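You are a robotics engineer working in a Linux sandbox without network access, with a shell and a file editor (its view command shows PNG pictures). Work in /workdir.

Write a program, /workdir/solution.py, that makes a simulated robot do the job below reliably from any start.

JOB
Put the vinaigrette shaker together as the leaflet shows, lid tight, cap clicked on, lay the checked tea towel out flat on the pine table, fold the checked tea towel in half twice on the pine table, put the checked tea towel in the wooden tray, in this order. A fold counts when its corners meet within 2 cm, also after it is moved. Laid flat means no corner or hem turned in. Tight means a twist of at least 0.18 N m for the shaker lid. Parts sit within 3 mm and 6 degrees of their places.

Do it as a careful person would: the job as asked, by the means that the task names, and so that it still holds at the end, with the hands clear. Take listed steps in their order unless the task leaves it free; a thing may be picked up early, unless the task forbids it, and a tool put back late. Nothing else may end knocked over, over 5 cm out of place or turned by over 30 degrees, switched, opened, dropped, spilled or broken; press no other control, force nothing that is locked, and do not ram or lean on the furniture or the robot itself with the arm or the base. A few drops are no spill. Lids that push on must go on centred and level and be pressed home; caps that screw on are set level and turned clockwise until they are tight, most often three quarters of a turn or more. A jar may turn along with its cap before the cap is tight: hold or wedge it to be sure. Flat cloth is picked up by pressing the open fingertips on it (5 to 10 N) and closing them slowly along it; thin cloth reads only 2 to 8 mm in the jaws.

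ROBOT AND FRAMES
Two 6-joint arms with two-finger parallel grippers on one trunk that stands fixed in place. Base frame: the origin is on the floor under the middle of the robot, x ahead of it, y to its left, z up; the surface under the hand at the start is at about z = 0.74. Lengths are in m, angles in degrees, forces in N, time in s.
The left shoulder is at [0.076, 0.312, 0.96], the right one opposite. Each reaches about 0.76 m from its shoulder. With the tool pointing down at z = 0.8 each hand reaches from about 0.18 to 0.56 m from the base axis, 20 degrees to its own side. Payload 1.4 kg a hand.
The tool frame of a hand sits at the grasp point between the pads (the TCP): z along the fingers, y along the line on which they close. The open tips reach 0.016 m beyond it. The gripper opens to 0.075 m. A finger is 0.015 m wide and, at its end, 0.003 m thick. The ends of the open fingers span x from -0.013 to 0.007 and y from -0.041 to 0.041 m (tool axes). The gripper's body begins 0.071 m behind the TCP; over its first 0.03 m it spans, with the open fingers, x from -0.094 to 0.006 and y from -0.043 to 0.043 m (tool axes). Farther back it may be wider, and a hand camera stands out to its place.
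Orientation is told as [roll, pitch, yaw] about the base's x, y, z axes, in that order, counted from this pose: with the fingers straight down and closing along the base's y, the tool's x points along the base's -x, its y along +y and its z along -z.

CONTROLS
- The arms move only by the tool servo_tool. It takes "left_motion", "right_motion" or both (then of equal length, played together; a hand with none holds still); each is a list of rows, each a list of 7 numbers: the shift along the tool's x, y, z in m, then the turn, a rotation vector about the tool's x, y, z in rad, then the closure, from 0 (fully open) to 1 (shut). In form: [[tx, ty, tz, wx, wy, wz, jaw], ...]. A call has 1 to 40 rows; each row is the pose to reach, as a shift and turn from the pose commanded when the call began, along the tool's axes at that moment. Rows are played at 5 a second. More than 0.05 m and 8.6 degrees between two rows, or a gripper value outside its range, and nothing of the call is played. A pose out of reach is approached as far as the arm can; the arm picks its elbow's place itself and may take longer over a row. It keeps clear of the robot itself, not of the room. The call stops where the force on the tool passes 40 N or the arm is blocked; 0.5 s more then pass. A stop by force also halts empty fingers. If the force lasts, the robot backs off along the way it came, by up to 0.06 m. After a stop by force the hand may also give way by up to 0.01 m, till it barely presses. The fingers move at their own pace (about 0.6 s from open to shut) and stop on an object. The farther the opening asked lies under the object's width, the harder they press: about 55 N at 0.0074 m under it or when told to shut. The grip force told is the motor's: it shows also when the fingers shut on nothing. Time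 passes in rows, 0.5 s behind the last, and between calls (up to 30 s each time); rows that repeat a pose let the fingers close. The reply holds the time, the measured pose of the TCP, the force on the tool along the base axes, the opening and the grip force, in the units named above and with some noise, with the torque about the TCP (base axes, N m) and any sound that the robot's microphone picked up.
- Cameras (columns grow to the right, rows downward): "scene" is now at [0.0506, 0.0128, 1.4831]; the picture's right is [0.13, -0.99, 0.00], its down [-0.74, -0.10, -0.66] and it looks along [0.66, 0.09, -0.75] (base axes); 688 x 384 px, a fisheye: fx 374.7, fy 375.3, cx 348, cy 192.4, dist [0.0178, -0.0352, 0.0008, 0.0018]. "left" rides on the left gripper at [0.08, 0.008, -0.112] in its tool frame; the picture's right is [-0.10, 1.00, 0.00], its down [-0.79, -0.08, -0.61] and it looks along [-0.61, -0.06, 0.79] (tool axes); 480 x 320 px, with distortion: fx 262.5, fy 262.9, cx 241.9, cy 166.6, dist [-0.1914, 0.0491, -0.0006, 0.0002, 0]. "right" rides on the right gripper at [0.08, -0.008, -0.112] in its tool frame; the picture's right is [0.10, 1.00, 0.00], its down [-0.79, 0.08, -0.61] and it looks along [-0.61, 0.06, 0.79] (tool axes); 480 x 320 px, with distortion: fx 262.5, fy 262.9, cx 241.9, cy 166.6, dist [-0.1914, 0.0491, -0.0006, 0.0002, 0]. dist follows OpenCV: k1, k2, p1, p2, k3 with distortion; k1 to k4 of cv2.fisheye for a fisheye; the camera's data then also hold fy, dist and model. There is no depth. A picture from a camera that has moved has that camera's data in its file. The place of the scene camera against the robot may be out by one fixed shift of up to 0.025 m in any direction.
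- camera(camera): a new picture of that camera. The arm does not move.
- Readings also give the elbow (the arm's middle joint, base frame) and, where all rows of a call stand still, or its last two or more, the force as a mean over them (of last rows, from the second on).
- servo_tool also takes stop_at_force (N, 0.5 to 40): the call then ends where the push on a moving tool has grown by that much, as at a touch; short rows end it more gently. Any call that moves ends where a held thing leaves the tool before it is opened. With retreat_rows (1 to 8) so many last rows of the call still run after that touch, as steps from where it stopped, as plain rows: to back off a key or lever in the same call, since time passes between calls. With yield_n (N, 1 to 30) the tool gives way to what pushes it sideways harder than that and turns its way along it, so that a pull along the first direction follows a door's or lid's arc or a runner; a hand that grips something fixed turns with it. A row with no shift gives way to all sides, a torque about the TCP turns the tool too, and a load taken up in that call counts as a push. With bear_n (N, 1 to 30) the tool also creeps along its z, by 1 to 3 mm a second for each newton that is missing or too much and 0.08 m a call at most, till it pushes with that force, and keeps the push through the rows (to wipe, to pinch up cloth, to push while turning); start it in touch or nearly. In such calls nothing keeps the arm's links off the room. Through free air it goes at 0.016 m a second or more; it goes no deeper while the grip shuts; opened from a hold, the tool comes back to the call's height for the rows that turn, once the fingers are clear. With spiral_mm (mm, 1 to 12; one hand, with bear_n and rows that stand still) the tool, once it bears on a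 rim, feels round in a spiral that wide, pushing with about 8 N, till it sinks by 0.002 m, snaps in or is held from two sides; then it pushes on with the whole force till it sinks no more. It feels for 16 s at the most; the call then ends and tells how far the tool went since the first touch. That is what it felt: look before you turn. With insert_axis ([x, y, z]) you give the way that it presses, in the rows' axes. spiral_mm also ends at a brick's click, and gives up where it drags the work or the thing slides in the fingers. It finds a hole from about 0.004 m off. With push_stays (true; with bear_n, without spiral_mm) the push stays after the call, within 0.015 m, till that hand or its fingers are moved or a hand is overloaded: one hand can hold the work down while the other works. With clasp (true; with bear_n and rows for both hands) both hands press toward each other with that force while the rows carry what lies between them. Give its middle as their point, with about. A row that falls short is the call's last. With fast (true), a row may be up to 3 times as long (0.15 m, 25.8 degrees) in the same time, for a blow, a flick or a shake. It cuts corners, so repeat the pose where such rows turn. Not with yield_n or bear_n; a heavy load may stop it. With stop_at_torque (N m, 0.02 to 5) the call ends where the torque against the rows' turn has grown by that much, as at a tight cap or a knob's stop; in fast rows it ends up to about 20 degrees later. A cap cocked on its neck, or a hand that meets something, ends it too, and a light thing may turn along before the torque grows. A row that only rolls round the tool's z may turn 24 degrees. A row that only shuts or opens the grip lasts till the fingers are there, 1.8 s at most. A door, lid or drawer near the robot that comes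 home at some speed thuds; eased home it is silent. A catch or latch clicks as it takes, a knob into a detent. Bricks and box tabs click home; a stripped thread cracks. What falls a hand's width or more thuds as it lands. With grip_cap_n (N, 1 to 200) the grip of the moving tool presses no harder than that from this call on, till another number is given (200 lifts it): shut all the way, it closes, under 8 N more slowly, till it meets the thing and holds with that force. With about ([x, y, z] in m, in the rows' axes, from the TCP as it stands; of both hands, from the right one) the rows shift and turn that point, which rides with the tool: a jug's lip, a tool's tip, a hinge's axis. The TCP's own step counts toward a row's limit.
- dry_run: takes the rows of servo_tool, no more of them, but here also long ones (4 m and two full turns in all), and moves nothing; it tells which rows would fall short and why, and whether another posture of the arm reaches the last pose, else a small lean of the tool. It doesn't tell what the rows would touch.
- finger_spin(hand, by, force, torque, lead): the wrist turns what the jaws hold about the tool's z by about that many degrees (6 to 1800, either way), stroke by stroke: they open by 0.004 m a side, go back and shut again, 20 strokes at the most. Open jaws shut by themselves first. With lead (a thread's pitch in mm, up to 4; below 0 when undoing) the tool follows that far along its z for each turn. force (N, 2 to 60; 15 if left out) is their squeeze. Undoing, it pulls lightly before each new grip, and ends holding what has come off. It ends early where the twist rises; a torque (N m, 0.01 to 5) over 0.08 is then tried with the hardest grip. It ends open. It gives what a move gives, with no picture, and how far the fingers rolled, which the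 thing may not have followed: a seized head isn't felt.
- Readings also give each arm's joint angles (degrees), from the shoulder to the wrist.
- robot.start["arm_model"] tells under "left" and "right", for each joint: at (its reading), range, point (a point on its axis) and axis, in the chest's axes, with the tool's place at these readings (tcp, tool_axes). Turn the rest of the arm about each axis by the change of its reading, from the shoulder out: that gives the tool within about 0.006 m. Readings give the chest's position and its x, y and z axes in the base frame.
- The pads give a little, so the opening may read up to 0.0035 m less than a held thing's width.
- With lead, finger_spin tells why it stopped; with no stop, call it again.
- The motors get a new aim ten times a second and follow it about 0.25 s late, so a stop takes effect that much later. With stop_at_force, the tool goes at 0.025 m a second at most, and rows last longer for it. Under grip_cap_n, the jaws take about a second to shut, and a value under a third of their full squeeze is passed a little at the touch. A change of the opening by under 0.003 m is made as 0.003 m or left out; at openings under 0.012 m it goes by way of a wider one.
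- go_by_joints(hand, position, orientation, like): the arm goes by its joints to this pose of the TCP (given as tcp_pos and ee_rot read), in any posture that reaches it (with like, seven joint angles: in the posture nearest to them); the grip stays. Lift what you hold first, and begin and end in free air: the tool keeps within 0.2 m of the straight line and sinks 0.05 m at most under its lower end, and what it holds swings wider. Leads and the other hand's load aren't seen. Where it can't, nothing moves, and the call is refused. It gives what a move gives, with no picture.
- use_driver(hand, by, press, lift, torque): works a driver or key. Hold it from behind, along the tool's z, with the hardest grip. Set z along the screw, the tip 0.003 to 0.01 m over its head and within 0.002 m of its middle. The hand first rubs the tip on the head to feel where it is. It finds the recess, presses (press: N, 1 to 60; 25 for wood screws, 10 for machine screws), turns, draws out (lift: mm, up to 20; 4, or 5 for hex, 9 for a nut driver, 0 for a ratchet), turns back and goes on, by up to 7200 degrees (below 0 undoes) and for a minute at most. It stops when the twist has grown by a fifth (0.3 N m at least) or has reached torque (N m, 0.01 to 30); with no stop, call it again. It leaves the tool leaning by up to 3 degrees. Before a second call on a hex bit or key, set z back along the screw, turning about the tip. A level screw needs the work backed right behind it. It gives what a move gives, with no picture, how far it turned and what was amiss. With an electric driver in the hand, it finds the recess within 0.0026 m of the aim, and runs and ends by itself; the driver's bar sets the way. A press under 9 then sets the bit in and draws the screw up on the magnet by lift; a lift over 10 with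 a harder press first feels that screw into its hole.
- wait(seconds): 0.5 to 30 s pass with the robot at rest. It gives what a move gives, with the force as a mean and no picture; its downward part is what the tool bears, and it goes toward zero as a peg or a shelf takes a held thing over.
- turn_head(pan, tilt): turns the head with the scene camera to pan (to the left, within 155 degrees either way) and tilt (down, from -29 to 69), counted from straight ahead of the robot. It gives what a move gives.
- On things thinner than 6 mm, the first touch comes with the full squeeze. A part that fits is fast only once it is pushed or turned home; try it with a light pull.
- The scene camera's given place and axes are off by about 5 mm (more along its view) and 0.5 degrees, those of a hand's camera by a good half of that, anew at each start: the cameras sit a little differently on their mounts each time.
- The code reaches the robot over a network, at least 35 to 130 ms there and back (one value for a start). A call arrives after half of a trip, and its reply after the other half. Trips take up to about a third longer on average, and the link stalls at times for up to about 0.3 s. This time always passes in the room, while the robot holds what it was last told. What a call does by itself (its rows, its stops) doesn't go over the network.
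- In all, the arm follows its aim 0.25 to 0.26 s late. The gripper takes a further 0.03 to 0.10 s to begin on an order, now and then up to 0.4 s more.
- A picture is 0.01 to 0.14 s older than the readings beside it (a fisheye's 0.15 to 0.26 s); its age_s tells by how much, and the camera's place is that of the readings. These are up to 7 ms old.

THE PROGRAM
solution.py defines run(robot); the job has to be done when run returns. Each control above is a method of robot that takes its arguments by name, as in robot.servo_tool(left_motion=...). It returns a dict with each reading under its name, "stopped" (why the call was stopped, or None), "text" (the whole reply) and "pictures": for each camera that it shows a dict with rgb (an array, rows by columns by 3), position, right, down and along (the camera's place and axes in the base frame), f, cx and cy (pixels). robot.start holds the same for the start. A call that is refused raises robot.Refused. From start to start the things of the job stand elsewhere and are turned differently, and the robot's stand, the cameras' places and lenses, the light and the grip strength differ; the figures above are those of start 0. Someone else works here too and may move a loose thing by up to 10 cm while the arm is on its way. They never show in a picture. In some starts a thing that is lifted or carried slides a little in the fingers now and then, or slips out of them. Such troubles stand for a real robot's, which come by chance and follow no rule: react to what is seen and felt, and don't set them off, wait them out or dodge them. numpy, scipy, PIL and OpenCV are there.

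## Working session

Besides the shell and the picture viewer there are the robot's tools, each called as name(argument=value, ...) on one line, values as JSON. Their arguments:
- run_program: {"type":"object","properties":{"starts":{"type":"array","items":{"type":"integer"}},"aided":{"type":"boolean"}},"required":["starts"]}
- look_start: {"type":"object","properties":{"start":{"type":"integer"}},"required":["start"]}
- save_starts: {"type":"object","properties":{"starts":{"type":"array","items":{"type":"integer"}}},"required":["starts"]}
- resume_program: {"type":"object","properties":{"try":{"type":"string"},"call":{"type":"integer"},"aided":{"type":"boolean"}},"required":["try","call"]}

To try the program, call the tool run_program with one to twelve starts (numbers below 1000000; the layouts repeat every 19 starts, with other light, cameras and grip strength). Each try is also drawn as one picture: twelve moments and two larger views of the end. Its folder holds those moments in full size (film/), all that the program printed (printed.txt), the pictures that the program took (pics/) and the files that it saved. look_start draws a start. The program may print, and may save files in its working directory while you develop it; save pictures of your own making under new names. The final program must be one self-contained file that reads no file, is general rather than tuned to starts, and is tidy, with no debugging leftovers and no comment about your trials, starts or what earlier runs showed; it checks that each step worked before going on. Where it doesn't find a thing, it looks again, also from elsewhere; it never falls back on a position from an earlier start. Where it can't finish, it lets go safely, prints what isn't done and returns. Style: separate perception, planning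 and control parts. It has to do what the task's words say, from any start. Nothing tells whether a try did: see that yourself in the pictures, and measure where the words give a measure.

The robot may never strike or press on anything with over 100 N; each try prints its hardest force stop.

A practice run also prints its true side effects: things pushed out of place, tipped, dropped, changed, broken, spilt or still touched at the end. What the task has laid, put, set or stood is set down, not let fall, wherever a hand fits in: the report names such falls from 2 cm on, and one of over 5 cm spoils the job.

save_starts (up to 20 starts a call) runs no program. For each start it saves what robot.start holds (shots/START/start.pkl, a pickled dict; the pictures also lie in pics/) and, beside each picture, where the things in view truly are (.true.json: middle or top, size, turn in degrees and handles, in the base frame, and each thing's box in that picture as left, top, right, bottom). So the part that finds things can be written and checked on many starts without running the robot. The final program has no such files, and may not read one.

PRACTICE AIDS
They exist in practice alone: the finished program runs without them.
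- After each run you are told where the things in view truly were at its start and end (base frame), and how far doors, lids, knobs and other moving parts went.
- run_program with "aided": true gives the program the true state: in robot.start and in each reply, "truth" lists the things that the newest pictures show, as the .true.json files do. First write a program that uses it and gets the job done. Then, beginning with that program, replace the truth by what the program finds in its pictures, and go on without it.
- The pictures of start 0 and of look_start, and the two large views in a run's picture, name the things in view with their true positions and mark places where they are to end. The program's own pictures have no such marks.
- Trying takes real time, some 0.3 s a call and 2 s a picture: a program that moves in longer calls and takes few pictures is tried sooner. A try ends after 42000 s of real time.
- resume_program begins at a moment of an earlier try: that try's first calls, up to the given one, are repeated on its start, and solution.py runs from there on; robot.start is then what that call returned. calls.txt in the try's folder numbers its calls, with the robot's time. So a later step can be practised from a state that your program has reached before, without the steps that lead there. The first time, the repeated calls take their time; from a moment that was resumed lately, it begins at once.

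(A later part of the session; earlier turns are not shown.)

run_program(starts=[0], aided=true)

```text
start 0: the program crashed; ended at 0 s after 1 calls; force stops 0; side effects: none; picture: runs/002_start0/film.png
truly, at the start (base frame, m): vinaigrette shaker middle [0.379, 0.209, 0.807], turned 16.0 degrees; strainer insert middle [0.478, 0.251, 0.754], turned 120.0 degrees; shaker lid middle [0.338, 0.304, 0.766], turned -9.0 degrees; spout cap middle [0.278, 0.161, 0.753], turned -159.0 degrees; checked tea towel middle [0.366, -0.056, 0.764], its own corners [[0.399, -0.111, 0.741], [0.241, -0.029, 0.741], [0.31, -0.112, 0.751], [0.552, -0.01, 0.741]], 16% lying open; pine table top [0.535, -0.1, 0.74], turned -90.0 degrees; linen tray top [0.347, -0.467, 0.745], turned -91.0 degrees; prep board middle [0.355, 0.25, 0.743], turned -92.0 degrees; wooden tray middle [0.347, -0.467, 0.755], turned -91.0 degrees
truly, at the end (base frame, m): vinaigrette shaker middle [0.379, 0.209, 0.807], turned 16.0 degrees; strainer insert middle [0.478, 0.251, 0.754], turned 120.0 degrees; shaker lid middle [0.338, 0.304, 0.766], turned -9.0 degrees; spout cap middle [0.278, 0.161, 0.753], turned -159.0 degrees; checked tea towel middle [0.366, -0.056, 0.764], its own corners [[0.399, -0.111, 0.741], [0.241, -0.029, 0.741], [0.31, -0.112, 0.751], [0.552, -0.01, 0.741]], 16% lying open; pine table top [0.535, -0.1, 0.74], turned -90.0 degrees; linen tray top [0.347, -0.467, 0.745], turned -91.0 degrees; prep board middle [0.355, 0.25, 0.743], turned -92.0 degrees; wooden tray middle [0.347, -0.467, 0.755], turned -91.0 degrees
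['Refused', 'start']
dict_keys(['stopped', 'text', 'time', 'left_tcp_pos', 'left_ee_rot', 'left_force', 'left_torque', 'left_opening', 'left_grip_force', 'left_joint angles', 'left_elbow', 'right_tcp_pos', 'right_ee_rot', 'right_force', 'right_torque', 'right_opening', 'right_grip_force', 'right_joint angles', 'right_elbow', 'chest position', 'chest axes', 'head pan, tilt', 'truth', 'pictures', 'arm_model'])
[{'name': 'vinaigrette shaker', 'centre': [0.379, 0.209, 0.807], 'size': [0.056, 0.056, 0.12], 'yaw': 16.0, 'tilt': 0, 'foot_top_z': [0.747, 0.867]}, {'name': 'strainer insert', 'centre': [0.478, 0.251, 0.754], 'size': [0.049, 0.049, 0.014], 'yaw': 120.0, 'tilt': 22, 'foot_top_z': [0.734, 0.773]}, {'name': 'shaker lid', 'centre': [0.338, 0.304, 0.766], 'size': [0.059, 0.059, 0.038], 'yaw': -9.0, 'tilt': 0, 'foot_top_z': [0.747, 0.785]}, {'name': 'spout cap', 'centre': [0.278, 0.161, 0.753], 'size': [0.027, 0.027, 0.017], 'yaw': -159.0, 'tilt': 23, 'foot_top_z': [0.738, 0.768]}, {'name': 'checked tea towel', 'centre': [0.366, -0.056, 0.764], 'corners': [[0.241, -0.029, 0.741], [0.28, -0.111, 0.742], [0.547, -0.044, 0.758], [0.552, 0.005, 0.744]], 'top_z': 0.83, 'own_corners': [[0.399, -0.111, 0.741], [0.241, -0.029, 0.741], [0.31, -0.112, 0.751], [0.552, -0.01, 0.741]], 'lies_open': 0.16}, {'name': 'pine table', 'top': [0.535, -0.1, 0.74], 'size': [1.29, 0.79], 'yaw': -90.0}, {'name': 'linen tray', 'top': [0.347, -0.467, 0.745], 'size': [0.223, 0.293], 'yaw': -91.0}, {'name': 'prep board', 'centre': [0.355, 0.25, 0.743], 'size': [0.17, 0.24, 0.007], 'yaw': -92.0, 'tilt': 0, 'foot_top_z': [0.74, 0.747]}, {'name': 'wooden tray', 'centre': [0.347, -0.467, 0.755], 'size': [0.235, 0.305, 0.03], 'yaw': -91.0, 'tilt': 0, 'foot_top_z': [0.74, 0.77]}]
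Traceback (most recent call last):
  File "solution.py", line 8, in run
    r=robot.go_by_joints(hand='left',position=[0.25,0.45,1.05],orientation=[0,0,0]); print(r['text'])
Refused: it found no way there; nothing moved
```

```bash
cd /workdir; mkdir -p dev; cat > dev/kin.py <<'EOF'
import numpy as np, pickle
from scipy.spatial.transform import Rotation as Rot
R0=np.diag([-1.,1,-1])
def rpy2R(rpy): return Rot.from_euler('xyz',rpy,degrees=True).as_matrix()@R0
def R2rpy(R): return Rot.from_matrix(R@R0.T).as_euler('xyz',degrees=True)
class Kin:
    def __init__(s,start,side):
        m=start['arm_model'][side]
        C=np.array(start['chest axes']).T; c=np.array(start['chest position'])
        s.idx=[i for i,a in enumerate(m['axis']) if np.linalg.norm(a)>0.5]
        s.at=np.radians(np.array(m['at'])[s.idx])
        s.rng=np.radians(np.array(m['range'])[s.idx])
        s.pt=np.array(m['point'])[s.idx]@C.T+c
        s.ax=np.array(m['axis'])[s.idx]@C.T; s.ax/=np.linalg.norm(s.ax,axis=1)[:,None]
        s.p0=C@np.array(m['tcp'])+c
        s.R0=Rot.from_matrix(C@np.array(m['tool_axes']).T).as_matrix()
    def fk(s,q,full=False):
        R=np.eye(3); t=np.zeros(3); pts=[];axs=[]
        for a,p,d in zip(s.ax,s.pt,q-s.at):
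            pts.append(R@p+t); axs.append(R@a)
            Ri=Rot.from_rotvec(a*d).as_matrix()
            t=t+R@(p-Ri@p); R=R@Ri
        if full: return R@s.p0+t,R@s.R0,np.array(pts),np.array(axs)
        return R@s.p0+t,R@s.R0
    def ik(s,p,R,q=None,n=60):
        q=s.at.copy() if q is None else q.copy()
        for _ in range(n):
            pp,RR,pts,axs=s.fk(q,True)
            e=np.r_[p-pp,0.2*Rot.from_matrix(R@RR.T).as_rotvec()]
            if np.linalg.norm(e)<1e-5: break
            J=np.r_[np.cross(axs,pp-pts).T,0.2*axs.T]
            dq=J.T@np.linalg.solve(J@J.T+1e-5*np.eye(6),e)
            dq*=min(1,0.4/np.abs(dq).max())
            q=np.clip(q+dq,s.rng[:,0],s.rng[:,1])
        return q,np.linalg.norm(e)
if __name__=='__main__':
    st=pickle.load(open('shots/0/start.pkl','rb'))
    K=Kin(st,'left')
    np.set_printoptions(precision=3,suppress=True,linewidth=200)
    print(R2rpy(K.R0))
    q=np.radians([0,0,90,0,90,0]); p,R,pts,axs=K.fk(q,True); print(p,R2rpy(R)); print(pts); print(axs)
    for pitch in (0,-20,-40,-60,-90,20):
      print('pitch',pitch)
      for z in (0.745,0.8,0.87,0.95,1.0,1.05,1.1,1.2):
        ok=[x for x in np.arange(0.1,0.9,0.01) if K.ik(np.array([x,0.3,z]),rpy2R([0,pitch,0]))[1]<1e-3]
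        print(z,(round(ok[0],2),round(ok[-1],2)) if ok else None)
EOF
python3 dev/kin.py
```

```text
[0.483 0.607 0.796]
[0.565 0.3   1.24 ] [-109.378  -89.997  109.394]
[[0.06  0.3   0.919]
 [0.08  0.3   0.96 ]
 [0.08  0.3   1.224]
 [0.325 0.3   1.284]
 [0.399 0.3   1.323]
 [0.434 0.3   1.284]]
[[ 0.  0. -1.]
 [-0.  1.  0.]
 [-0.  1.  0.]
 [-0.  1. -0.]
 [ 0.  0.  1.]
 [-1. -0. -0.]]
pitch 0
0.745 (np.float64(0.12), np.float64(0.55))
0.8 (np.float64(0.1), np.float64(0.54))
0.87 (np.float64(0.1), np.float64(0.52))
0.95 (np.float64(0.1), np.float64(0.47))
1.0 (np.float64(0.15), np.float64(0.41))
1.05 None
1.1 None
1.2 None
pitch -20
0.745 (np.float64(0.21), np.float64(0.63))
0.8 (np.float64(0.15), np.float64(0.63))
0.87 (np.float64(0.1), np.float64(0.61))
0.95 (np.float64(0.1), np.float64(0.58))
1.0 (np.float64(0.12), np.float64(0.55))
1.05 (np.float64(0.16), np.float64(0.51))
1.1 (np.float64(0.25), np.float64(0.42))
1.2 None
pitch -40
0.745 (np.float64(0.29), np.float64(0.71))
0.8 (np.float64(0.27), np.float64(0.71))
0.87 (np.float64(0.17), np.float64(0.7))
0.95 (np.float64(0.1), np.float64(0.67))
1.0 (np.float64(0.11), np.float64(0.65))
1.05 (np.float64(0.14), np.float64(0.62))
1.1 (np.float64(0.15), np.float64(0.57))
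1.2 (np.float64(0.29), np.float64(0.42))
pitch -60
0.745 (np.float64(0.39), np.float64(0.77))
0.8 (np.float64(0.36), np.float64(0.78))
0.87 (np.float64(0.32), np.float64(0.77))
0.95 (np.float64(0.22), np.float64(0.76))
1.0 (np.float64(0.17), np.float64(0.74))
1.05 (np.float64(0.16), np.float64(0.71))
1.1 (np.float64(0.1), np.float64(0.68))
1.2 (np.float64(0.14), np.float64(0.59))
pitch -90
0.745 (np.float64(0.65), np.float64(0.8))
0.8 (np.float64(0.62), np.float64(0.82))
0.87 (np.float64(0.57), np.float64(0.83))
0.95 (np.float64(0.4), np.float64(0.83))
1.0 (np.float64(0.3), np.float64(0.83))
1.05 (np.float64(0.28), np.float64(0.81))
1.1 (np.float64(0.24), np.float64(0.8))
1.2 (np.float64(0.2), np.float64(0.75))
pitch 20
0.745 (np.float64(0.1), np.float64(0.46))
0.8 (np.float64(0.1), np.float64(0.45))
0.87 (np.float64(0.1), np.float64(0.41))
0.95 (np.float64(0.1), np.float64(0.32))
1.0 None
1.05 None
1.1 None
1.2 None
```

```bash
cd /workdir; cat > dev/base0.py <<'EOF'
import numpy as np, pickle, time
from scipy.spatial.transform import Rotation as Rot
np.set_printoptions(precision=4,suppress=True,linewidth=200)
R0=np.diag([-1.,1,-1])
def rpy2R(rpy): return Rot.from_euler('xyz',rpy,degrees=True).as_matrix()@R0
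def R2rpy(R): return Rot.from_matrix(R@R0.T).as_euler('xyz',degrees=True)
class Bot:
    def __init__(s,robot):
        s.robot=robot; s.r=robot.start; s.jaw={'left':0,'right':0}
        s.cmd={h:s.pose(h) for h in s.jaw}
    def pose(s,h): return np.array(s.r[h+'_tcp_pos']),rpy2R(s.r[h+'_ee_rot'])
    def move(s,h,p,R,jaw=None,step=0.04,hold=0,**kw):
        p0,Rc=s.cmd[h]; p=np.array(p,float)
        d=Rc.T@(p-p0); w=Rot.from_matrix(Rc.T@R).as_rotvec()
        n=int(max(1,np.ceil(np.linalg.norm(d)/step),np.ceil(np.linalg.norm(w)/0.14)))
        if jaw is not None: s.jaw[h]=jaw
        rows=[list(d*k/n)+list(w*k/n)+[s.jaw[h]] for k in range(1,n+1)]
        rows+=[rows[-1]]*hold
        s.r=s.robot.servo_tool(**{h+'_motion':[[float(x) for x in r] for r in rows]},**kw)
        s.cmd[h]=(p,R)
        pm,Rm=s.pose(h)
        print('t',s.r['time'],h,'cmd',p,'err',pm-p,'rot',np.degrees(Rot.from_matrix(Rm@R.T).as_rotvec()),'F',s.r[h+'_force'],s.r['stopped'])
        return s.r
EOF
cat dev/base0.py - > solution.py <<'EOF'
def run(robot):
    b=Bot(robot)
    r=b.move('left',[0.2,0.5,1.0],rpy2R([0,0,40])); print(r['text'],r['pictures'].keys())
    b.move('right',[0.2,-0.5,1.0],rpy2R([0,0,-40]))
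    r=robot.turn_head(pan=0,tilt=45); print(r['text'], r['pictures'].keys())
    r=robot.turn_head(pan=0,tilt=62); print(r['pictures'].keys())
    r=robot.camera(camera='scene'); print(r['text'], r['pictures'].keys(), r.keys())
    b.move('right',[0.4,-0.2,0.98],rpy2R([0,-10,0]))
    b.move('right',[0.55,-0.15,0.92],rpy2R([0,-40,0]))
    r=robot.camera(camera='right'); print(r['text'], r['pictures'].keys())
    r=robot.dry_run(left_motion=[[-0.5,0,0.02,0,0,0,0],[0,0,0.04,0,0,0,0]]); print(r['text'], r.keys())
    r=robot.wait(seconds=1); print(r['text'], r.keys())
    b.move('right',[0.2,-0.5,1.0],rpy2R([0,0,-40]))
    for p in ([0.3,0.3,0.95],[0.4,0.3,0.95],[0.4,0.3,0.94],[0.4,0.3,0.93],[0.4,0.3,0.94],[0.4,0.3,0.95],[0.4,0.298,0.95],[0.4,0.296,0.95],[0.4,0.294,0.95],[0.4,0.296,0.95],[0.4,0.298,0.95],[0.4,0.30,0.95],[0.398,0.30,0.95],[0.396,0.30,0.95],[0.394,0.30,0.95],[0.3,0.3,0.88]):
        b.move('left',p,rpy2R([0,0,0]))
    r=robot.camera(camera='left')
    b.r=robot.wait(seconds=2); print(b.pose('left'))
    b.move('left',[0.3,0.3,0.88],rpy2R([0,20,0]))
    r=robot.camera(camera='left')
EOF
```

```text
(no output)
```

run_program(starts=[0], aided=true)

```text
start 0: the program ran to its end; ended at 36 s after 31 calls; force stops 0; side effects: none; picture: runs/003_start0/film.png
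truly, at the start (base frame, m): vinaigrette shaker middle [0.379, 0.209, 0.807], turned 16.0 degrees; strainer insert middle [0.478, 0.251, 0.754], turned 120.0 degrees; shaker lid middle [0.338, 0.304, 0.766], turned -9.0 degrees; spout cap middle [0.278, 0.161, 0.753], turned -159.0 degrees; checked tea towel middle [0.366, -0.056, 0.764], its own corners [[0.399, -0.111, 0.741], [0.241, -0.029, 0.741], [0.31, -0.112, 0.751], [0.552, -0.01, 0.741]], 16% lying open; pine table top [0.535, -0.1, 0.74], turned -90.0 degrees; linen tray top [0.347, -0.467, 0.745], turned -91.0 degrees; prep board middle [0.355, 0.25, 0.743], turned -92.0 degrees; wooden tray middle [0.347, -0.467, 0.755], turned -91.0 degrees
truly, at the end (base frame, m): vinaigrette shaker middle [0.379, 0.209, 0.807], turned 16.0 degrees; strainer insert middle [0.478, 0.251, 0.754], turned 120.0 degrees; shaker lid middle [0.338, 0.304, 0.766], turned -9.0 degrees; spout cap middle [0.278, 0.161, 0.753], turned -159.0 degrees; checked tea towel middle [0.366, -0.056, 0.764], its own corners [[0.399, -0.111, 0.741], [0.241, -0.029, 0.741], [0.31, -0.112, 0.751], [0.552, -0.01, 0.741]], 16% lying open; pine table top [0.535, -0.1, 0.74], turned -90.0 degrees; linen tray top [0.347, -0.467, 0.745], turned -91.0 degrees; prep board middle [0.355, 0.25, 0.743], turned -92.0 degrees; wooden tray middle [0.347, -0.467, 0.755], turned -91.0 degrees
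right_ee_rot', 'right_force', 'right_mean force', 'right_torque', 'right_opening', 'right_grip_force', 'right_joint angles', 'right_elbow', 'chest position', 'chest axes', 'head pan, tilt', 'truth', 'pictures'])
t 16.4 right cmd [ 0.2 -0.5  1. ] err [ 0.0034  0.0002 -0.0008] rot [-0.7507 -1.3329 -1.396 ] F [-2.2, 1.7, -1.6] None
t 18.3 left cmd [0.3  0.3  0.95] err [-0.007   0.0037 -0.0027] rot [-0.3874  1.6031 -0.8944] F [-2.9, -0.9, -0.4] None
t 19.5 left cmd [0.4  0.3  0.95] err [ 0.0021  0.0026 -0.0001] rot [-0.311  -1.7981 -0.7047] F [-4.2, -0.2, -1.0] None
t 20.4 left cmd [0.4  0.3  0.94] err [-0.0008  0.0027  0.0101] rot [-0.4061 -0.9975 -0.7035] F [0.4, 1.0, 1.4] None
t 21.2 left cmd [0.4  0.3  0.93] err [-0.0001  0.0026  0.0114] rot [-0.4061 -0.9975 -0.7035] F [0.7, -0.4, 1.3] None
t 22.0 left cmd [0.4  0.3  0.94] err [-0.0014  0.0025  0.0015] rot [-0.4043 -0.6975 -0.7024] F [-3.5, 0.5, -0.9] None
t 22.9 left cmd [0.4  0.3  0.95] err [-0.002   0.0026 -0.0002] rot [-0.403  -0.4975 -0.7017] F [-3.2, 0.6, -0.5] None
t 23.7 left cmd [0.4   0.298 0.95 ] err [-0.0035  0.0038 -0.0001] rot [-0.4004 -0.0983 -0.5003] F [-2.7, 0.8, -1.7] None
t 24.5 left cmd [0.4   0.296 0.95 ] err [-0.0033  0.003   0.0001] rot [-0.4009 -0.1983 -0.5007] F [-1.3, 0.0, -0.7] None
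t 25.4 left cmd [0.4   0.294 0.95 ] err [-0.0033  0.0031  0.0004] rot [-0.4009 -0.1983 -0.5007] F [-1.4, 0.5, -0.3] None
t 26.2 left cmd [0.4   0.296 0.95 ] err [-0.0031  0.0014  0.0003] rot [-0.4007 -0.1986 -0.4007] F [-1.7, -0.3, -1.2] None
t 27.0 left cmd [0.4   0.298 0.95 ] err [-0.0029  0.0001 -0.0001] rot [-0.4007 -0.1986 -0.4007] F [-2.2, 0.5, -1.2] None
t 27.9 left cmd [0.4  0.3  0.95] err [-0.0029 -0.0013  0.0002] rot [-0.4005 -0.199  -0.3007] F [-1.8, 0.1, -1.3] None
t 28.7 left cmd [0.398 0.3   0.95 ] err [-0.0008 -0.0013  0.0003] rot [-0.4005 -0.199  -0.3007] F [-0.8, 0.1, 0.3] None
t 29.6 left cmd [0.396 0.3   0.95 ] err [ 0.0014 -0.0013  0.0005] rot [-0.4008 -0.299  -0.301 ] F [-0.2, 0.1, 0.7] None
t 30.4 left cmd [0.394 0.3   0.95 ] err [ 0.0035 -0.001   0.0006] rot [-0.4005 -0.2993 -0.201 ] F [1.7, -1.1, 1.2] None
t 31.7 left cmd [0.3  0.3  0.88] err [-0.0063 -0.0004 -0.0018] rot [-0.3958  2.4007 -0.1916] F [2.1, 0.2, 0.8] None
(array([0.2986, 0.2996, 0.8774]), array([[-0.9998,  0.0034, -0.0192],
       [ 0.0035,  1.    , -0.0069],
       [ 0.0192, -0.007 , -0.9998]]))
t 36.0 left cmd [0.3  0.3  0.88] err [-0.0013 -0.0005 -0.0016] rot [-0.2861 -1.1993 -0.2003] F [-3.1, -0.2, 0.4] None
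```

View /workdir/runs/003_start0/film.png

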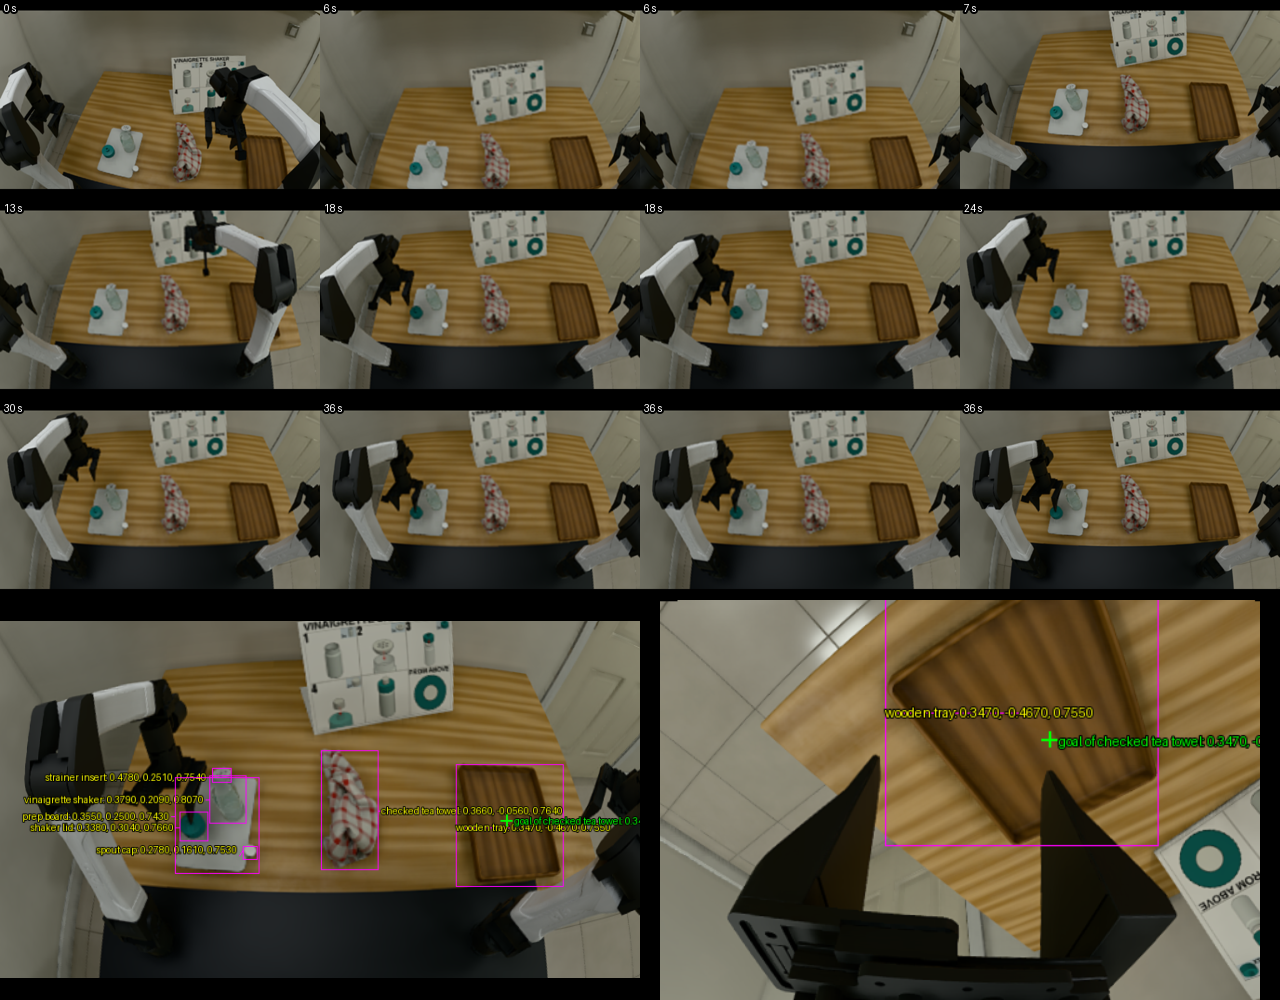

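```bash
cd /workdir; cat > dev/mont.py <<'EOF'
import sys, numpy as np
from PIL import Image, ImageDraw
def mont(files,out,cols=2,scale=1.0,rot=False,crop=None):
    ims=[]
    for f in files:
        im=Image.open(f).convert('RGB') if isinstance(f,str) else Image.fromarray(f)
        if crop: im=im.crop(crop)
        if rot and isinstance(f,str) and 'scene' not in f: im=im.rotate(180)
        im=im.resize((int(im.width*scale),int(im.height*scale)),Image.LANCZOS)
        if isinstance(f,str): ImageDraw.Draw(im).text((3,3),f.split('/')[-1][:-4],fill=(255,255,0))
        ims.append(im)
    w=max(i.width for i in ims); h=max(i.height for i in ims); rows=-(-len(ims)//cols)
    M=Image.new('RGB',(w*min(cols,len(ims)),h*rows))
    for k,i in enumerate(ims): M.paste(i,(k%cols*w,k//cols*h))
    M.save(out)
if __name__=='__main__':
    import argparse
    a=argparse.ArgumentParser(); a.add_argument('f',nargs='+'); a.add_argument('-o',default='view/a.png'); a.add_argument('-c',type=int,default=2); a.add_argument('-s',type=float,default=1); a.add_argument('-r',action='store_true'); a.add_argument('--crop',type=int,nargs=4)
    a=a.parse_args(); mont(a.f,a.o,a.c,a.s,a.r,a.crop)
EOF
P=runs/003_start0/pics; python3 dev/mont.py $P/009_right.png $P/033_left.png $P/037_left.png $P/006_scene.png -s 1.4 -r
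```

```text
(no output)
```

View /workdir/view/a.png

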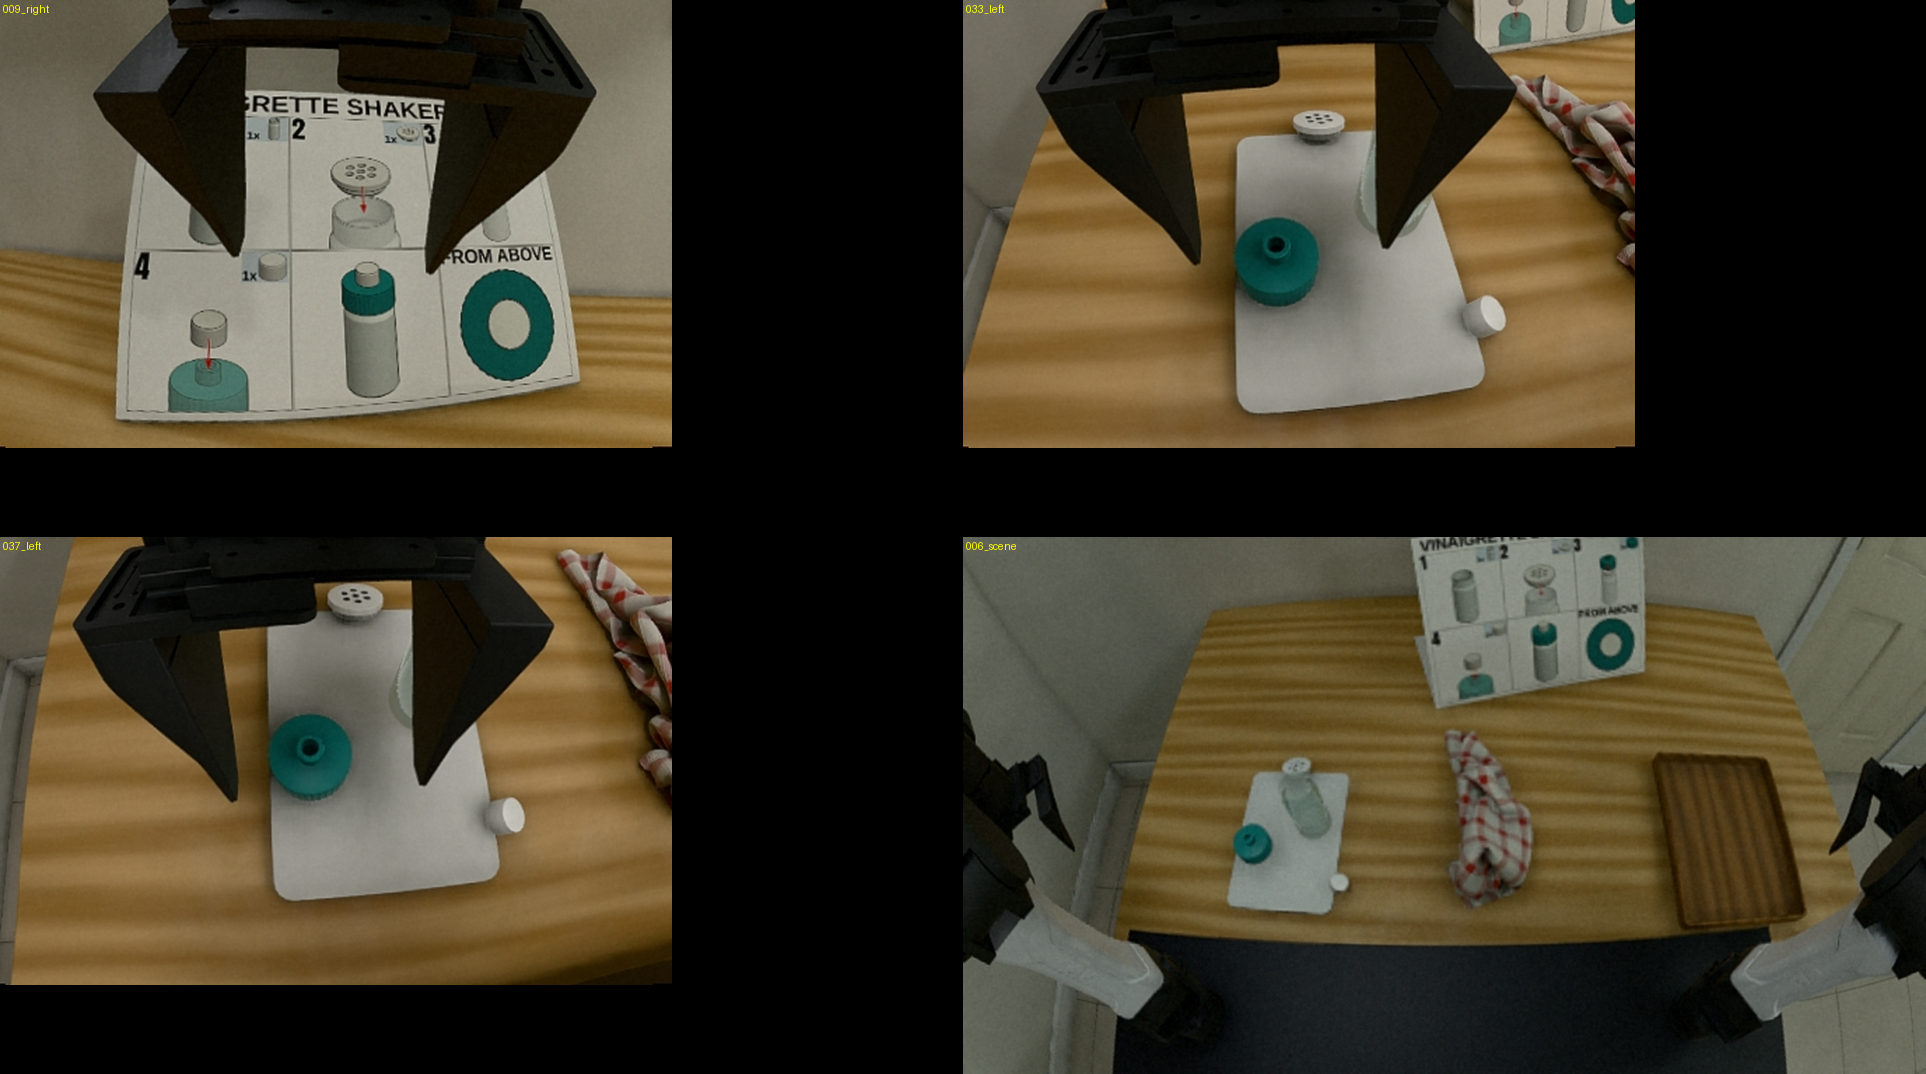

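```bash
cd /workdir; cat > dev/cam.py <<'EOF'
import numpy as np, cv2
class Cam:
    def __init__(s,p):
        s.rgb=p.get('rgb'); s.pos=np.array(p['position'],float)
        R=np.array([p['right'],p['down'],p['along']],float).T
        u,_,v=np.linalg.svd(R); s.R=u@v
        s.f=np.array([p['f'],p['fy']]); s.c=np.array([p['cx'],p['cy']]); s.k=np.array(p['dist'],float); s.fish=p['model']=='fisheye'
        s.K=np.array([[s.f[0],0,s.c[0]],[0,s.f[1],s.c[1]],[0,0,1]])
    def proj_local(s,q):
        k=s.k
        if s.fish:
            r=np.hypot(q[...,0],q[...,1]); t=np.arctan2(r,q[...,2]); t2=t*t
            d=t*(1+t2*(k[0]+t2*(k[1]+t2*(k[2]+t2*k[3]))))/np.maximum(r,1e-9)
            return q[...,:2]*d[...,None]*s.f+s.c
        z=np.maximum(q[...,2],1e-3); x=q[...,0]/z; y=q[...,1]/z; r2=x*x+y*y
        d=1+r2*(k[0]+r2*(k[1]+r2*k[4]))
        return np.stack([x*d+2*k[2]*x*y+k[3]*(r2+2*x*x),y*d+k[2]*(r2+2*y*y)+2*k[3]*x*y],-1)*s.f+s.c
    def proj(s,P): return s.proj_local((np.asarray(P,float)-s.pos)@s.R)
    def rays_local(s,uv):
        uv=np.asarray(uv,float); a=uv.reshape(-1,1,2)
        n=cv2.fisheye.undistortPoints(a,s.K,s.k) if s.fish else cv2.undistortPointsIter(a,s.K,s.k,None,None,(3,30,1e-8))
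        n=np.c_[n.reshape(-1,2),np.ones(len(a))]
        return (n/np.linalg.norm(n,axis=1)[:,None]).reshape(uv.shape[:-1]+(3,))
    def rays(s,uv): return s.rays_local(uv)@s.R.T
    def on(s,uv,z):
        d=s.rays(uv); return s.pos+d*((z-s.pos[2])/d[...,2])[...,None]
    def ortho(s,x0,x1,y0,y1,res,z,img=None):
        xs=np.arange(x1,x0,-res); ys=np.arange(y1,y0,-res)
        P=np.stack(np.broadcast_arrays(xs[:,None],ys[None,:],z),-1)
        uv=s.proj(P).astype(np.float32)
        return cv2.remap(s.rgb if img is None else img,uv[...,0],uv[...,1],cv2.INTER_CUBIC)
def load(png):
    import json
    p=json.load(open(png[:-4]+'.json')); p['rgb']=cv2.imread(png)[...,::-1].copy(); return Cam(p)
EOF
cat > dev/t1.py <<'EOF'
import sys; sys.path.insert(0,'dev')
from cam import *; import pickle,json
np.set_printoptions(precision=3,suppress=True,linewidth=200)
for i in range(19):
    s=pickle.load(open(f'shots/{i}/start.pkl','rb')); c=Cam(s['pictures']['scene'])
    T={t['name']:t for t in json.load(open(f'shots/{i}/pics/000_scene.true.json'))['things']}
    hsv=cv2.cvtColor(c.rgb,cv2.COLOR_RGB2HSV)
    m=((hsv[...,0]>75)&(hsv[...,0]<100)&(hsv[...,1]>110)&(hsv[...,2]>25)).astype(np.uint8)
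    n,l,st,ce=cv2.connectedComponentsWithStats(m)
    e=None
    if 'shaker lid' in T:
        t=np.array(T['shaker lid']['centre'])-[0,0,0.006]; uv=c.proj(t)
        k=1+np.argmin(np.linalg.norm(ce[1:]-uv,axis=1)); e=c.on(ce[k],t[2])-t
    print(i,e,st[k,4],c.pos,c.f,c.c,np.array(T['checked tea towel']['own_corners']).round(2).tolist())
EOF
python3 dev/t1.py
```

```text
0 [ 0.004 -0.002  0.   ] 577 [0.051 0.013 1.483] [374.7 375.3] [348.  192.4] [[0.4, -0.11, 0.74], [0.24, -0.03, 0.74], [0.31, -0.11, 0.75], [0.55, -0.01, 0.74]]
1 [0.016 0.009 0.   ] 472 [0.039 0.025 1.473] [374.7 375.3] [348.  192.4] [[0.36, -0.18, 0.74], [0.24, -0.06, 0.74], [0.26, -0.16, 0.74], [0.54, -0.13, 0.74]]
2 [ 0.011 -0.011  0.   ] 555 [ 0.018 -0.015  1.454] [374.7 375.3] [348.  192.4] [[0.46, -0.12, 0.74], [0.31, -0.04, 0.74], [0.35, -0.12, 0.74], [0.61, -0.01, 0.74]]
3 [-0.003  0.012  0.   ] 379 [ 0.041 -0.02   1.473] [374.7 375.3] [348.  192.4] [[0.42, -0.18, 0.74], [0.28, -0.09, 0.74], [0.32, -0.18, 0.75], [0.6, -0.11, 0.74]]
4 [-0.001 -0.012  0.   ] 189 [0.019 0.014 1.454] [374.7 375.3] [348.  192.4] [[0.39, -0.24, 0.74], [0.24, -0.13, 0.74], [0.28, -0.23, 0.75], [0.56, -0.16, 0.74]]
5 [-0.004 -0.009  0.   ] 519 [ 0.043 -0.007  1.473] [374.7 375.3] [348.  192.4] [[0.4, -0.08, 0.74], [0.25, 0.0, 0.74], [0.3, -0.09, 0.74], [0.57, -0.01, 0.74]]
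6 [ 0.01  -0.003  0.   ] 573 [ 0.018 -0.016  1.454] [374.7 375.3] [348.  192.4] [[0.37, -0.18, 0.74], [0.23, -0.07, 0.74], [0.27, -0.16, 0.75], [0.54, -0.09, 0.74]]
7 [-0.013 -0.008  0.   ] 587 [0.019 0.012 1.454] [374.7 375.3] [348.  192.4] [[0.36, -0.17, 0.74], [0.22, -0.06, 0.74], [0.26, -0.16, 0.74], [0.5, -0.06, 0.74]]
8 [0.01  0.002 0.   ] 525 [ 0.02  -0.002  1.454] [374.7 375.3] [348.  192.4] [[0.38, -0.16, 0.74], [0.24, -0.05, 0.74], [0.28, -0.14, 0.75], [0.55, -0.07, 0.74]]
9 [ 0.014 -0.009  0.   ] 522 [ 0.019 -0.013  1.454] [374.7 375.3] [348.  192.4] [[0.41, -0.1, 0.74], [0.27, 0.02, 0.74], [0.31, -0.09, 0.75], [0.58, -0.02, 0.74]]
10 [0.03  0.008 0.   ] 142 [ 0.054 -0.013  1.488] [374.7 375.3] [348.  192.4] [[0.44, -0.14, 0.74], [0.28, -0.06, 0.74], [0.32, -0.15, 0.74], [0.58, -0.03, 0.74]]
11 [-0.004  0.007  0.   ] 543 [0.017 0.021 1.454] [374.7 375.3] [348.  192.4] [[0.38, -0.16, 0.74], [0.25, -0.03, 0.74], [0.26, -0.14, 0.74], [0.55, -0.11, 0.74]]
12 [0.008 0.015 0.   ] 525 [ 0.018 -0.017  1.454] [374.7 375.3] [348.  192.4] [[0.43, -0.14, 0.74], [0.28, -0.05, 0.74], [0.31, -0.14, 0.74], [0.57, -0.02, 0.74]]
13 [ 0.009 -0.002  0.   ] 536 [0.027 0.002 1.458] [374.7 375.3] [348.  192.4] [[0.38, -0.08, 0.74], [0.25, 0.04, 0.74], [0.27, -0.06, 0.75], [0.56, -0.0, 0.74]]
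14 [0.005 0.019 0.   ] 561 [ 0.054 -0.009  1.487] [374.7 375.3] [348.  192.4] [[0.39, -0.19, 0.74], [0.24, -0.1, 0.74], [0.29, -0.18, 0.74], [0.54, -0.08, 0.74]]
15 [-0.015 -0.001  0.   ] 374 [ 0.042 -0.024  1.476] [374.7 375.3] [348.  192.4] [[0.43, -0.18, 0.74], [0.28, -0.08, 0.74], [0.32, -0.17, 0.75], [0.58, -0.08, 0.74]]
16 [-0.003 -0.017  0.   ] 387 [0.02  0.    1.454] [374.7 375.3] [348.  192.4] [[0.44, -0.28, 0.74], [0.3, -0.17, 0.74], [0.33, -0.27, 0.75], [0.61, -0.19, 0.74]]
17 [-0.009 -0.02   0.   ] 574 [ 0.017 -0.022  1.454] [374.7 375.3] [348.  192.4] [[0.38, -0.13, 0.74], [0.24, -0.02, 0.74], [0.28, -0.13, 0.75], [0.56, -0.07, 0.74]]
18 [0.014 0.006 0.   ] 649 [ 0.053 -0.018  1.487] [374.7 375.3] [348.  192.4] [[0.37, -0.22, 0.74], [0.25, -0.1, 0.74], [0.27, -0.2, 0.74], [0.55, -0.14, 0.74]]
```

```bash
cd /workdir; cat > dev/base1.py <<'EOF'
import numpy as np, pickle, time, cv2
from scipy.spatial.transform import Rotation as Rot
np.set_printoptions(precision=4,suppress=True,linewidth=200)
R0=np.diag([-1.,1,-1])
BASE={'left':np.array([0.06,0.3]),'right':np.array([0.06,-0.3])}
def rpy2R(rpy): return Rot.from_euler('xyz',rpy,degrees=True).as_matrix()@R0
def R2rpy(R): return Rot.from_matrix(R@R0.T).as_euler('xyz',degrees=True)
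def rv(v): return Rot.from_rotvec(v).as_matrix()
def lg(R): return Rot.from_matrix(R).as_rotvec()
def tool(yaw,lean=0,toward=None):
    """yaw of hand; fingers lean by lean degrees toward the azimuth"""
    a=np.radians(yaw if toward is None else toward)
    return rv(np.radians(lean)*np.array([np.sin(a),-np.cos(a),0]))@rpy2R([0,0,yaw])
def az(h,p): return np.degrees(np.arctan2(p[1]-BASE[h][1],p[0]-BASE[h][0]))
class Bot:
    def __init__(s,robot):
        s.robot=robot; s.r=robot.start
        s.jaw={h:(0 if s.r[h+'_grip_force']<2 else 1) for h in BASE}
        for h in BASE:
            if s.jaw[h]==0: s.jaw[h]=float(np.clip(1-s.r[h+'_opening']/0.075,0,1))
        s.cmd={h:s.pose(h) for h in s.jaw}; s.T={}; s.note(s.r); s.verbose=True
    def note(s,r):
        for t in r.get('truth') or []: s.T[t['name']]=t
    def pose(s,h): return np.array(s.r[h+'_tcp_pos']),rpy2R(s.r[h+'_ee_rot'])
    def cam(s,c):
        r=s.robot.camera(camera=c); s.note(r); return r['pictures'][c]
    def wait(s,t): s.r=s.robot.wait(seconds=t); return s.r
    def head(s,pan,tilt): s.r=s.robot.turn_head(pan=pan,tilt=tilt)
    def play(s,paths,**kw):
        n=len(next(iter(paths.values())))
        for i in range(0,n,40):
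            a={}
            for h,P in paths.items():
                p0,Rc=s.cmd[h]
                a[h+'_motion']=[[float(x) for x in [*(Rc.T@(p-p0)),*lg(Rc.T@R),j]] for p,R,j in P[i:i+40]]
            s.r=s.robot.servo_tool(**a,**kw)
            for h,P in paths.items():
                p,R,j=P[i:i+40][-1]; s.jaw[h]=j
                s.cmd[h]=s.pose(h) if s.r['stopped'] or 'bear_n' in kw or 'yield_n' in kw else (p,R)
                pm,Rm=s.pose(h)
                if s.verbose: print('t',s.r['time'],h[0],'to',p,'err',(pm-p)*1000,'rot',np.degrees(lg(Rm@R.T)).round(1),'F',s.r[h+'_force'],'o',s.r[h+'_opening'],s.r[h+'_grip_force'],s.r['stopped'] or '')
            extra=[l for l in s.r['text'].split('\n') if l.split(':')[0] not in KNOWN]
            if extra: print('   ',extra)
            if s.r['stopped']: break
        return s.r
    def go(s,step=0.04,hold=0,n=1,opts={},**goal):
        G={h:(np.array(g[0],float),g[1] if g[1] is not None else s.cmd[h][1],g[2] if len(g)>2 else s.jaw[h]) for h,g in goal.items()}
        for h,(p,R,j) in G.items():
            p0,Rc=s.cmd[h]
            n=int(max(n,np.ceil(np.linalg.norm(p-p0)/step),np.ceil(np.linalg.norm(lg(Rc.T@R))/0.14)))
        P={}
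        for h,(p,R,j) in G.items():
            p0,Rc=s.cmd[h]; w=lg(Rc.T@R)
            P[h]=[(p0+(p-p0)*k/n,Rc@rv(w*k/n),s.jaw[h]+(j-s.jaw[h])*k/n) for k in range(1,n+1)]
            P[h]+=[P[h][-1]]*hold
        return s.play(P,**opts)
    def move(s,h,p,R=None,jaw=None,step=0.04,hold=0,n=1,**kw):
        return s.go(step=step,hold=hold,n=n,opts=kw,**{h:(p,R,s.jaw[h] if jaw is None else jaw)})
    def rel(s,h,d,**kw): return s.move(h,s.cmd[h][0]+d,**kw)
    def park(s,*hs):
        s.go(**{h:([0.2,0.5*(1 if h=='left' else -1),1.0],tool(40 if h=='left' else -40)) for h in hs or BASE})
    def corners(s):
        t=s.T['checked tea towel']; print('towel',t['own_corners'],t['lies_open'],t['top_z']); return np.array(t['own_corners'])
KNOWN={h+x for h in BASE for x in ['_tcp_pos','_ee_rot','_force','_torque','_opening','_grip_force','_joint angles','_elbow','_mean force'," joints allow a turn about the tool's z of"]}|{'time','chest position','chest axes','head pan, tilt'}
EOF
cat dev/base1.py - > solution.py <<'EOF'
def run(robot):
    t0=time.time()
    b=Bot(robot); b.park(); b.head(0,60); b.wait(0.5); b.cam('scene'); C=b.corners()
    c=C[3]
    b.move('right',[0.36,-0.1,0.95],tool(0,-15)); b.cam('right')
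    a=az('right',c)
    g=c+[-0.015,0,0]
    b.move('right',g+[0,0,0.12],tool(0,25,a),jaw=0.3); b.cam('right')
    b.move('right',g+[0,0,0.04],hold=2); b.cam('right')
    b.move('right',g+[0,0,0.0],stop_at_force=4,step=0.01); b.cam('right')
    b.rel('right',[0,0,0],jaw=1,n=8,hold=3,bear_n=6); b.cam('right')
    b.rel('right',[0,0,0.1]); b.cam('right'); b.cam('scene'); b.corners()
    b.move('right',[0.45,-0.05,1.25],tool(a,70)); b.wait(1); b.head(0,45); b.wait(0.5); b.cam('scene'); b.corners(); b.cam('right')
    print(time.time()-t0)
EOF
```

```text
(no output)
```

run_program(starts=[0], aided=true)

```text
start 0: the program ran to its end; ended at 28 s after 23 calls; force stops 0; side effects: checked towel is still touched; picture: runs/004_start0/film.png
truly, at the start (base frame, m): vinaigrette shaker middle [0.379, 0.209, 0.807], turned 16.0 degrees; strainer insert middle [0.478, 0.251, 0.754], turned 120.0 degrees; shaker lid middle [0.338, 0.304, 0.766], turned -9.0 degrees; spout cap middle [0.278, 0.161, 0.753], turned -159.0 degrees; checked tea towel middle [0.366, -0.056, 0.764], its own corners [[0.399, -0.111, 0.741], [0.241, -0.029, 0.741], [0.31, -0.112, 0.751], [0.552, -0.01, 0.741]], 16% lying open; pine table top [0.535, -0.1, 0.74], turned -90.0 degrees; linen tray top [0.347, -0.467, 0.745], turned -91.0 degrees; prep board middle [0.355, 0.25, 0.743], turned -92.0 degrees; wooden tray middle [0.347, -0.467, 0.755], turned -91.0 degrees
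truly, at the end (base frame, m): vinaigrette shaker middle [0.379, 0.209, 0.807], turned 16.0 degrees; strainer insert middle [0.478, 0.251, 0.754], turned 120.0 degrees; shaker lid middle [0.338, 0.304, 0.766], turned -9.0 degrees; spout cap middle [0.278, 0.161, 0.753], turned -159.0 degrees; checked tea towel middle [0.46, -0.049, 0.948], its own corners [[0.472, -0.043, 0.853], [0.418, 0.004, 0.741], [0.417, -0.046, 0.824], [0.529, -0.027, 1.171]], 10% lying open; pine table top [0.535, -0.1, 0.74], turned -90.0 degrees; linen tray top [0.347, -0.467, 0.745], turned -91.0 degrees; prep board middle [0.355, 0.25, 0.743], turned -92.0 degrees
t 2.6 l to [0.2 0.5 1. ] err [ 0.1  1.9 -0.8] rot [-0.6  1.3 -1.7] F [1.7, 2.5, 2.2] o 0.0749 0.1 
t 2.6 r to [ 0.2 -0.5  1. ] err [-7.   3.5 -3.2] rot [ 0.2  1.4 -1. ] F [-0.9, 0.6, -0.3] o 0.0749 0.1 
towel [[0.399, -0.111, 0.741], [0.241, -0.029, 0.741], [0.31, -0.112, 0.751], [0.552, -0.01, 0.741]] 0.16 0.83
t 8.0 r to [ 0.36 -0.1   0.95] err [-12.  -30.2  -0.1] rot [-0.4 -2.5 -2.2] F [-2.3, -1.8, -1.7] o 0.0749 0.1 
    ['right hand out of reach, approached as far as the arm can: row 11 (row 11: joint 4 at its end (1 is at the shoulder); short by 0.029 m and 3.0 degrees)']
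t 10.0 r to [ 0.537 -0.01   0.861] err [-18.6 -43.2   5.5] rot [-1.   1.7 -2.4] F [-3.8, -2.0, -1.4] o 0.0519 0.0 
t 11.5 r to [ 0.537 -0.01   0.781] err [ -3.5 -35.2  13.1] rot [ 0.2 -1.1 -2.5] F [-0.4, 0.4, 0.7] o 0.0519 0.1 
t 13.9 r to [ 0.537 -0.01   0.741] err [  0.6 -33.2  21.7] rot [ 0.6 -1.9 -2.6] F [0.2, -0.4, 2.5] o 0.0519 0.1 
t 18.9 r to [ 0.537 -0.01   0.741] err [ 12.8 -28.5  15.4] rot [ 1.3 -3.7 -2.6] F [-4.6, -3.1, 5.3] o 0.002 54.7 
t 20.2 r to [ 0.5498 -0.0385  0.8564] err [ -4.9  -2.7 -46.7] rot [-1.1  2.4  0.1] F [0.0, -0.5, -0.2] o 0.002 55.2 
towel [[0.399, -0.111, 0.741], [0.241, -0.029, 0.741], [0.31, -0.113, 0.75], [0.568, -0.056, 0.745]] 0.15 0.83
t 23.3 r to [ 0.45 -0.05  1.25] err [ 23.    9.9 -36. ] rot [-0.6  3.5 -1.5] F [0.4, -1.1, -1.3] o 0.0016 55.1 
towel [[0.472, -0.043, 0.853], [0.418, 0.004, 0.741], [0.415, -0.047, 0.824], [0.529, -0.026, 1.171]] 0.1 1.213
44.40885376930237
```

```bash
cd /workdir; ls runs/004_start0/pics; python3 dev/mont.py runs/004_start0/pics/0[01][1-9]_right.png runs/004_start0/pics/0[1-9]0_right.png runs/004_start0/pics/02*_right.png -c 3 -s 1.0 -r 2>&1 | tail -1; cat runs/004_start0/calls.txt | tr '\n' ';'
```

```text
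000_left.json
000_left.png
000_right.json
000_right.png
000_scene.json
000_scene.png
004_scene.json
004_scene.png
006_right.json
006_right.png
008_right.json
008_right.png
011_right.json
011_right.png
013_right.json
013_right.png
016_right.json
016_right.png
018_right.json
018_right.png
019_scene.json
019_scene.png
025_scene.json
025_scene.png
026_right.json
026_right.png
FileNotFoundError: [Errno 2] No such file or directory: 'runs/004_start0/pics/0[1-9]0_right.png'
1 2.6 s servo_tool;2 3.9 s turn_head;3 5.0 s wait;4 5.1 s camera;5 8.0 s servo_tool;6 8.1 s camera;7 10.0 s servo_tool;8 10.1 s camera;9 11.5 s servo_tool;10 11.6 s camera;11 13.9 s servo_tool;12 14.0 s camera;13 18.9 s servo_tool;14 19.0 s camera;15 20.2 s servo_tool;16 20.4 s camera;17 20.5 s camera;18 23.3 s servo_tool;19 25.0 s wait;20 26.3 s turn_head;21 27.4 s wait;22 27.5 s camera;23 27.7 s camera;
```

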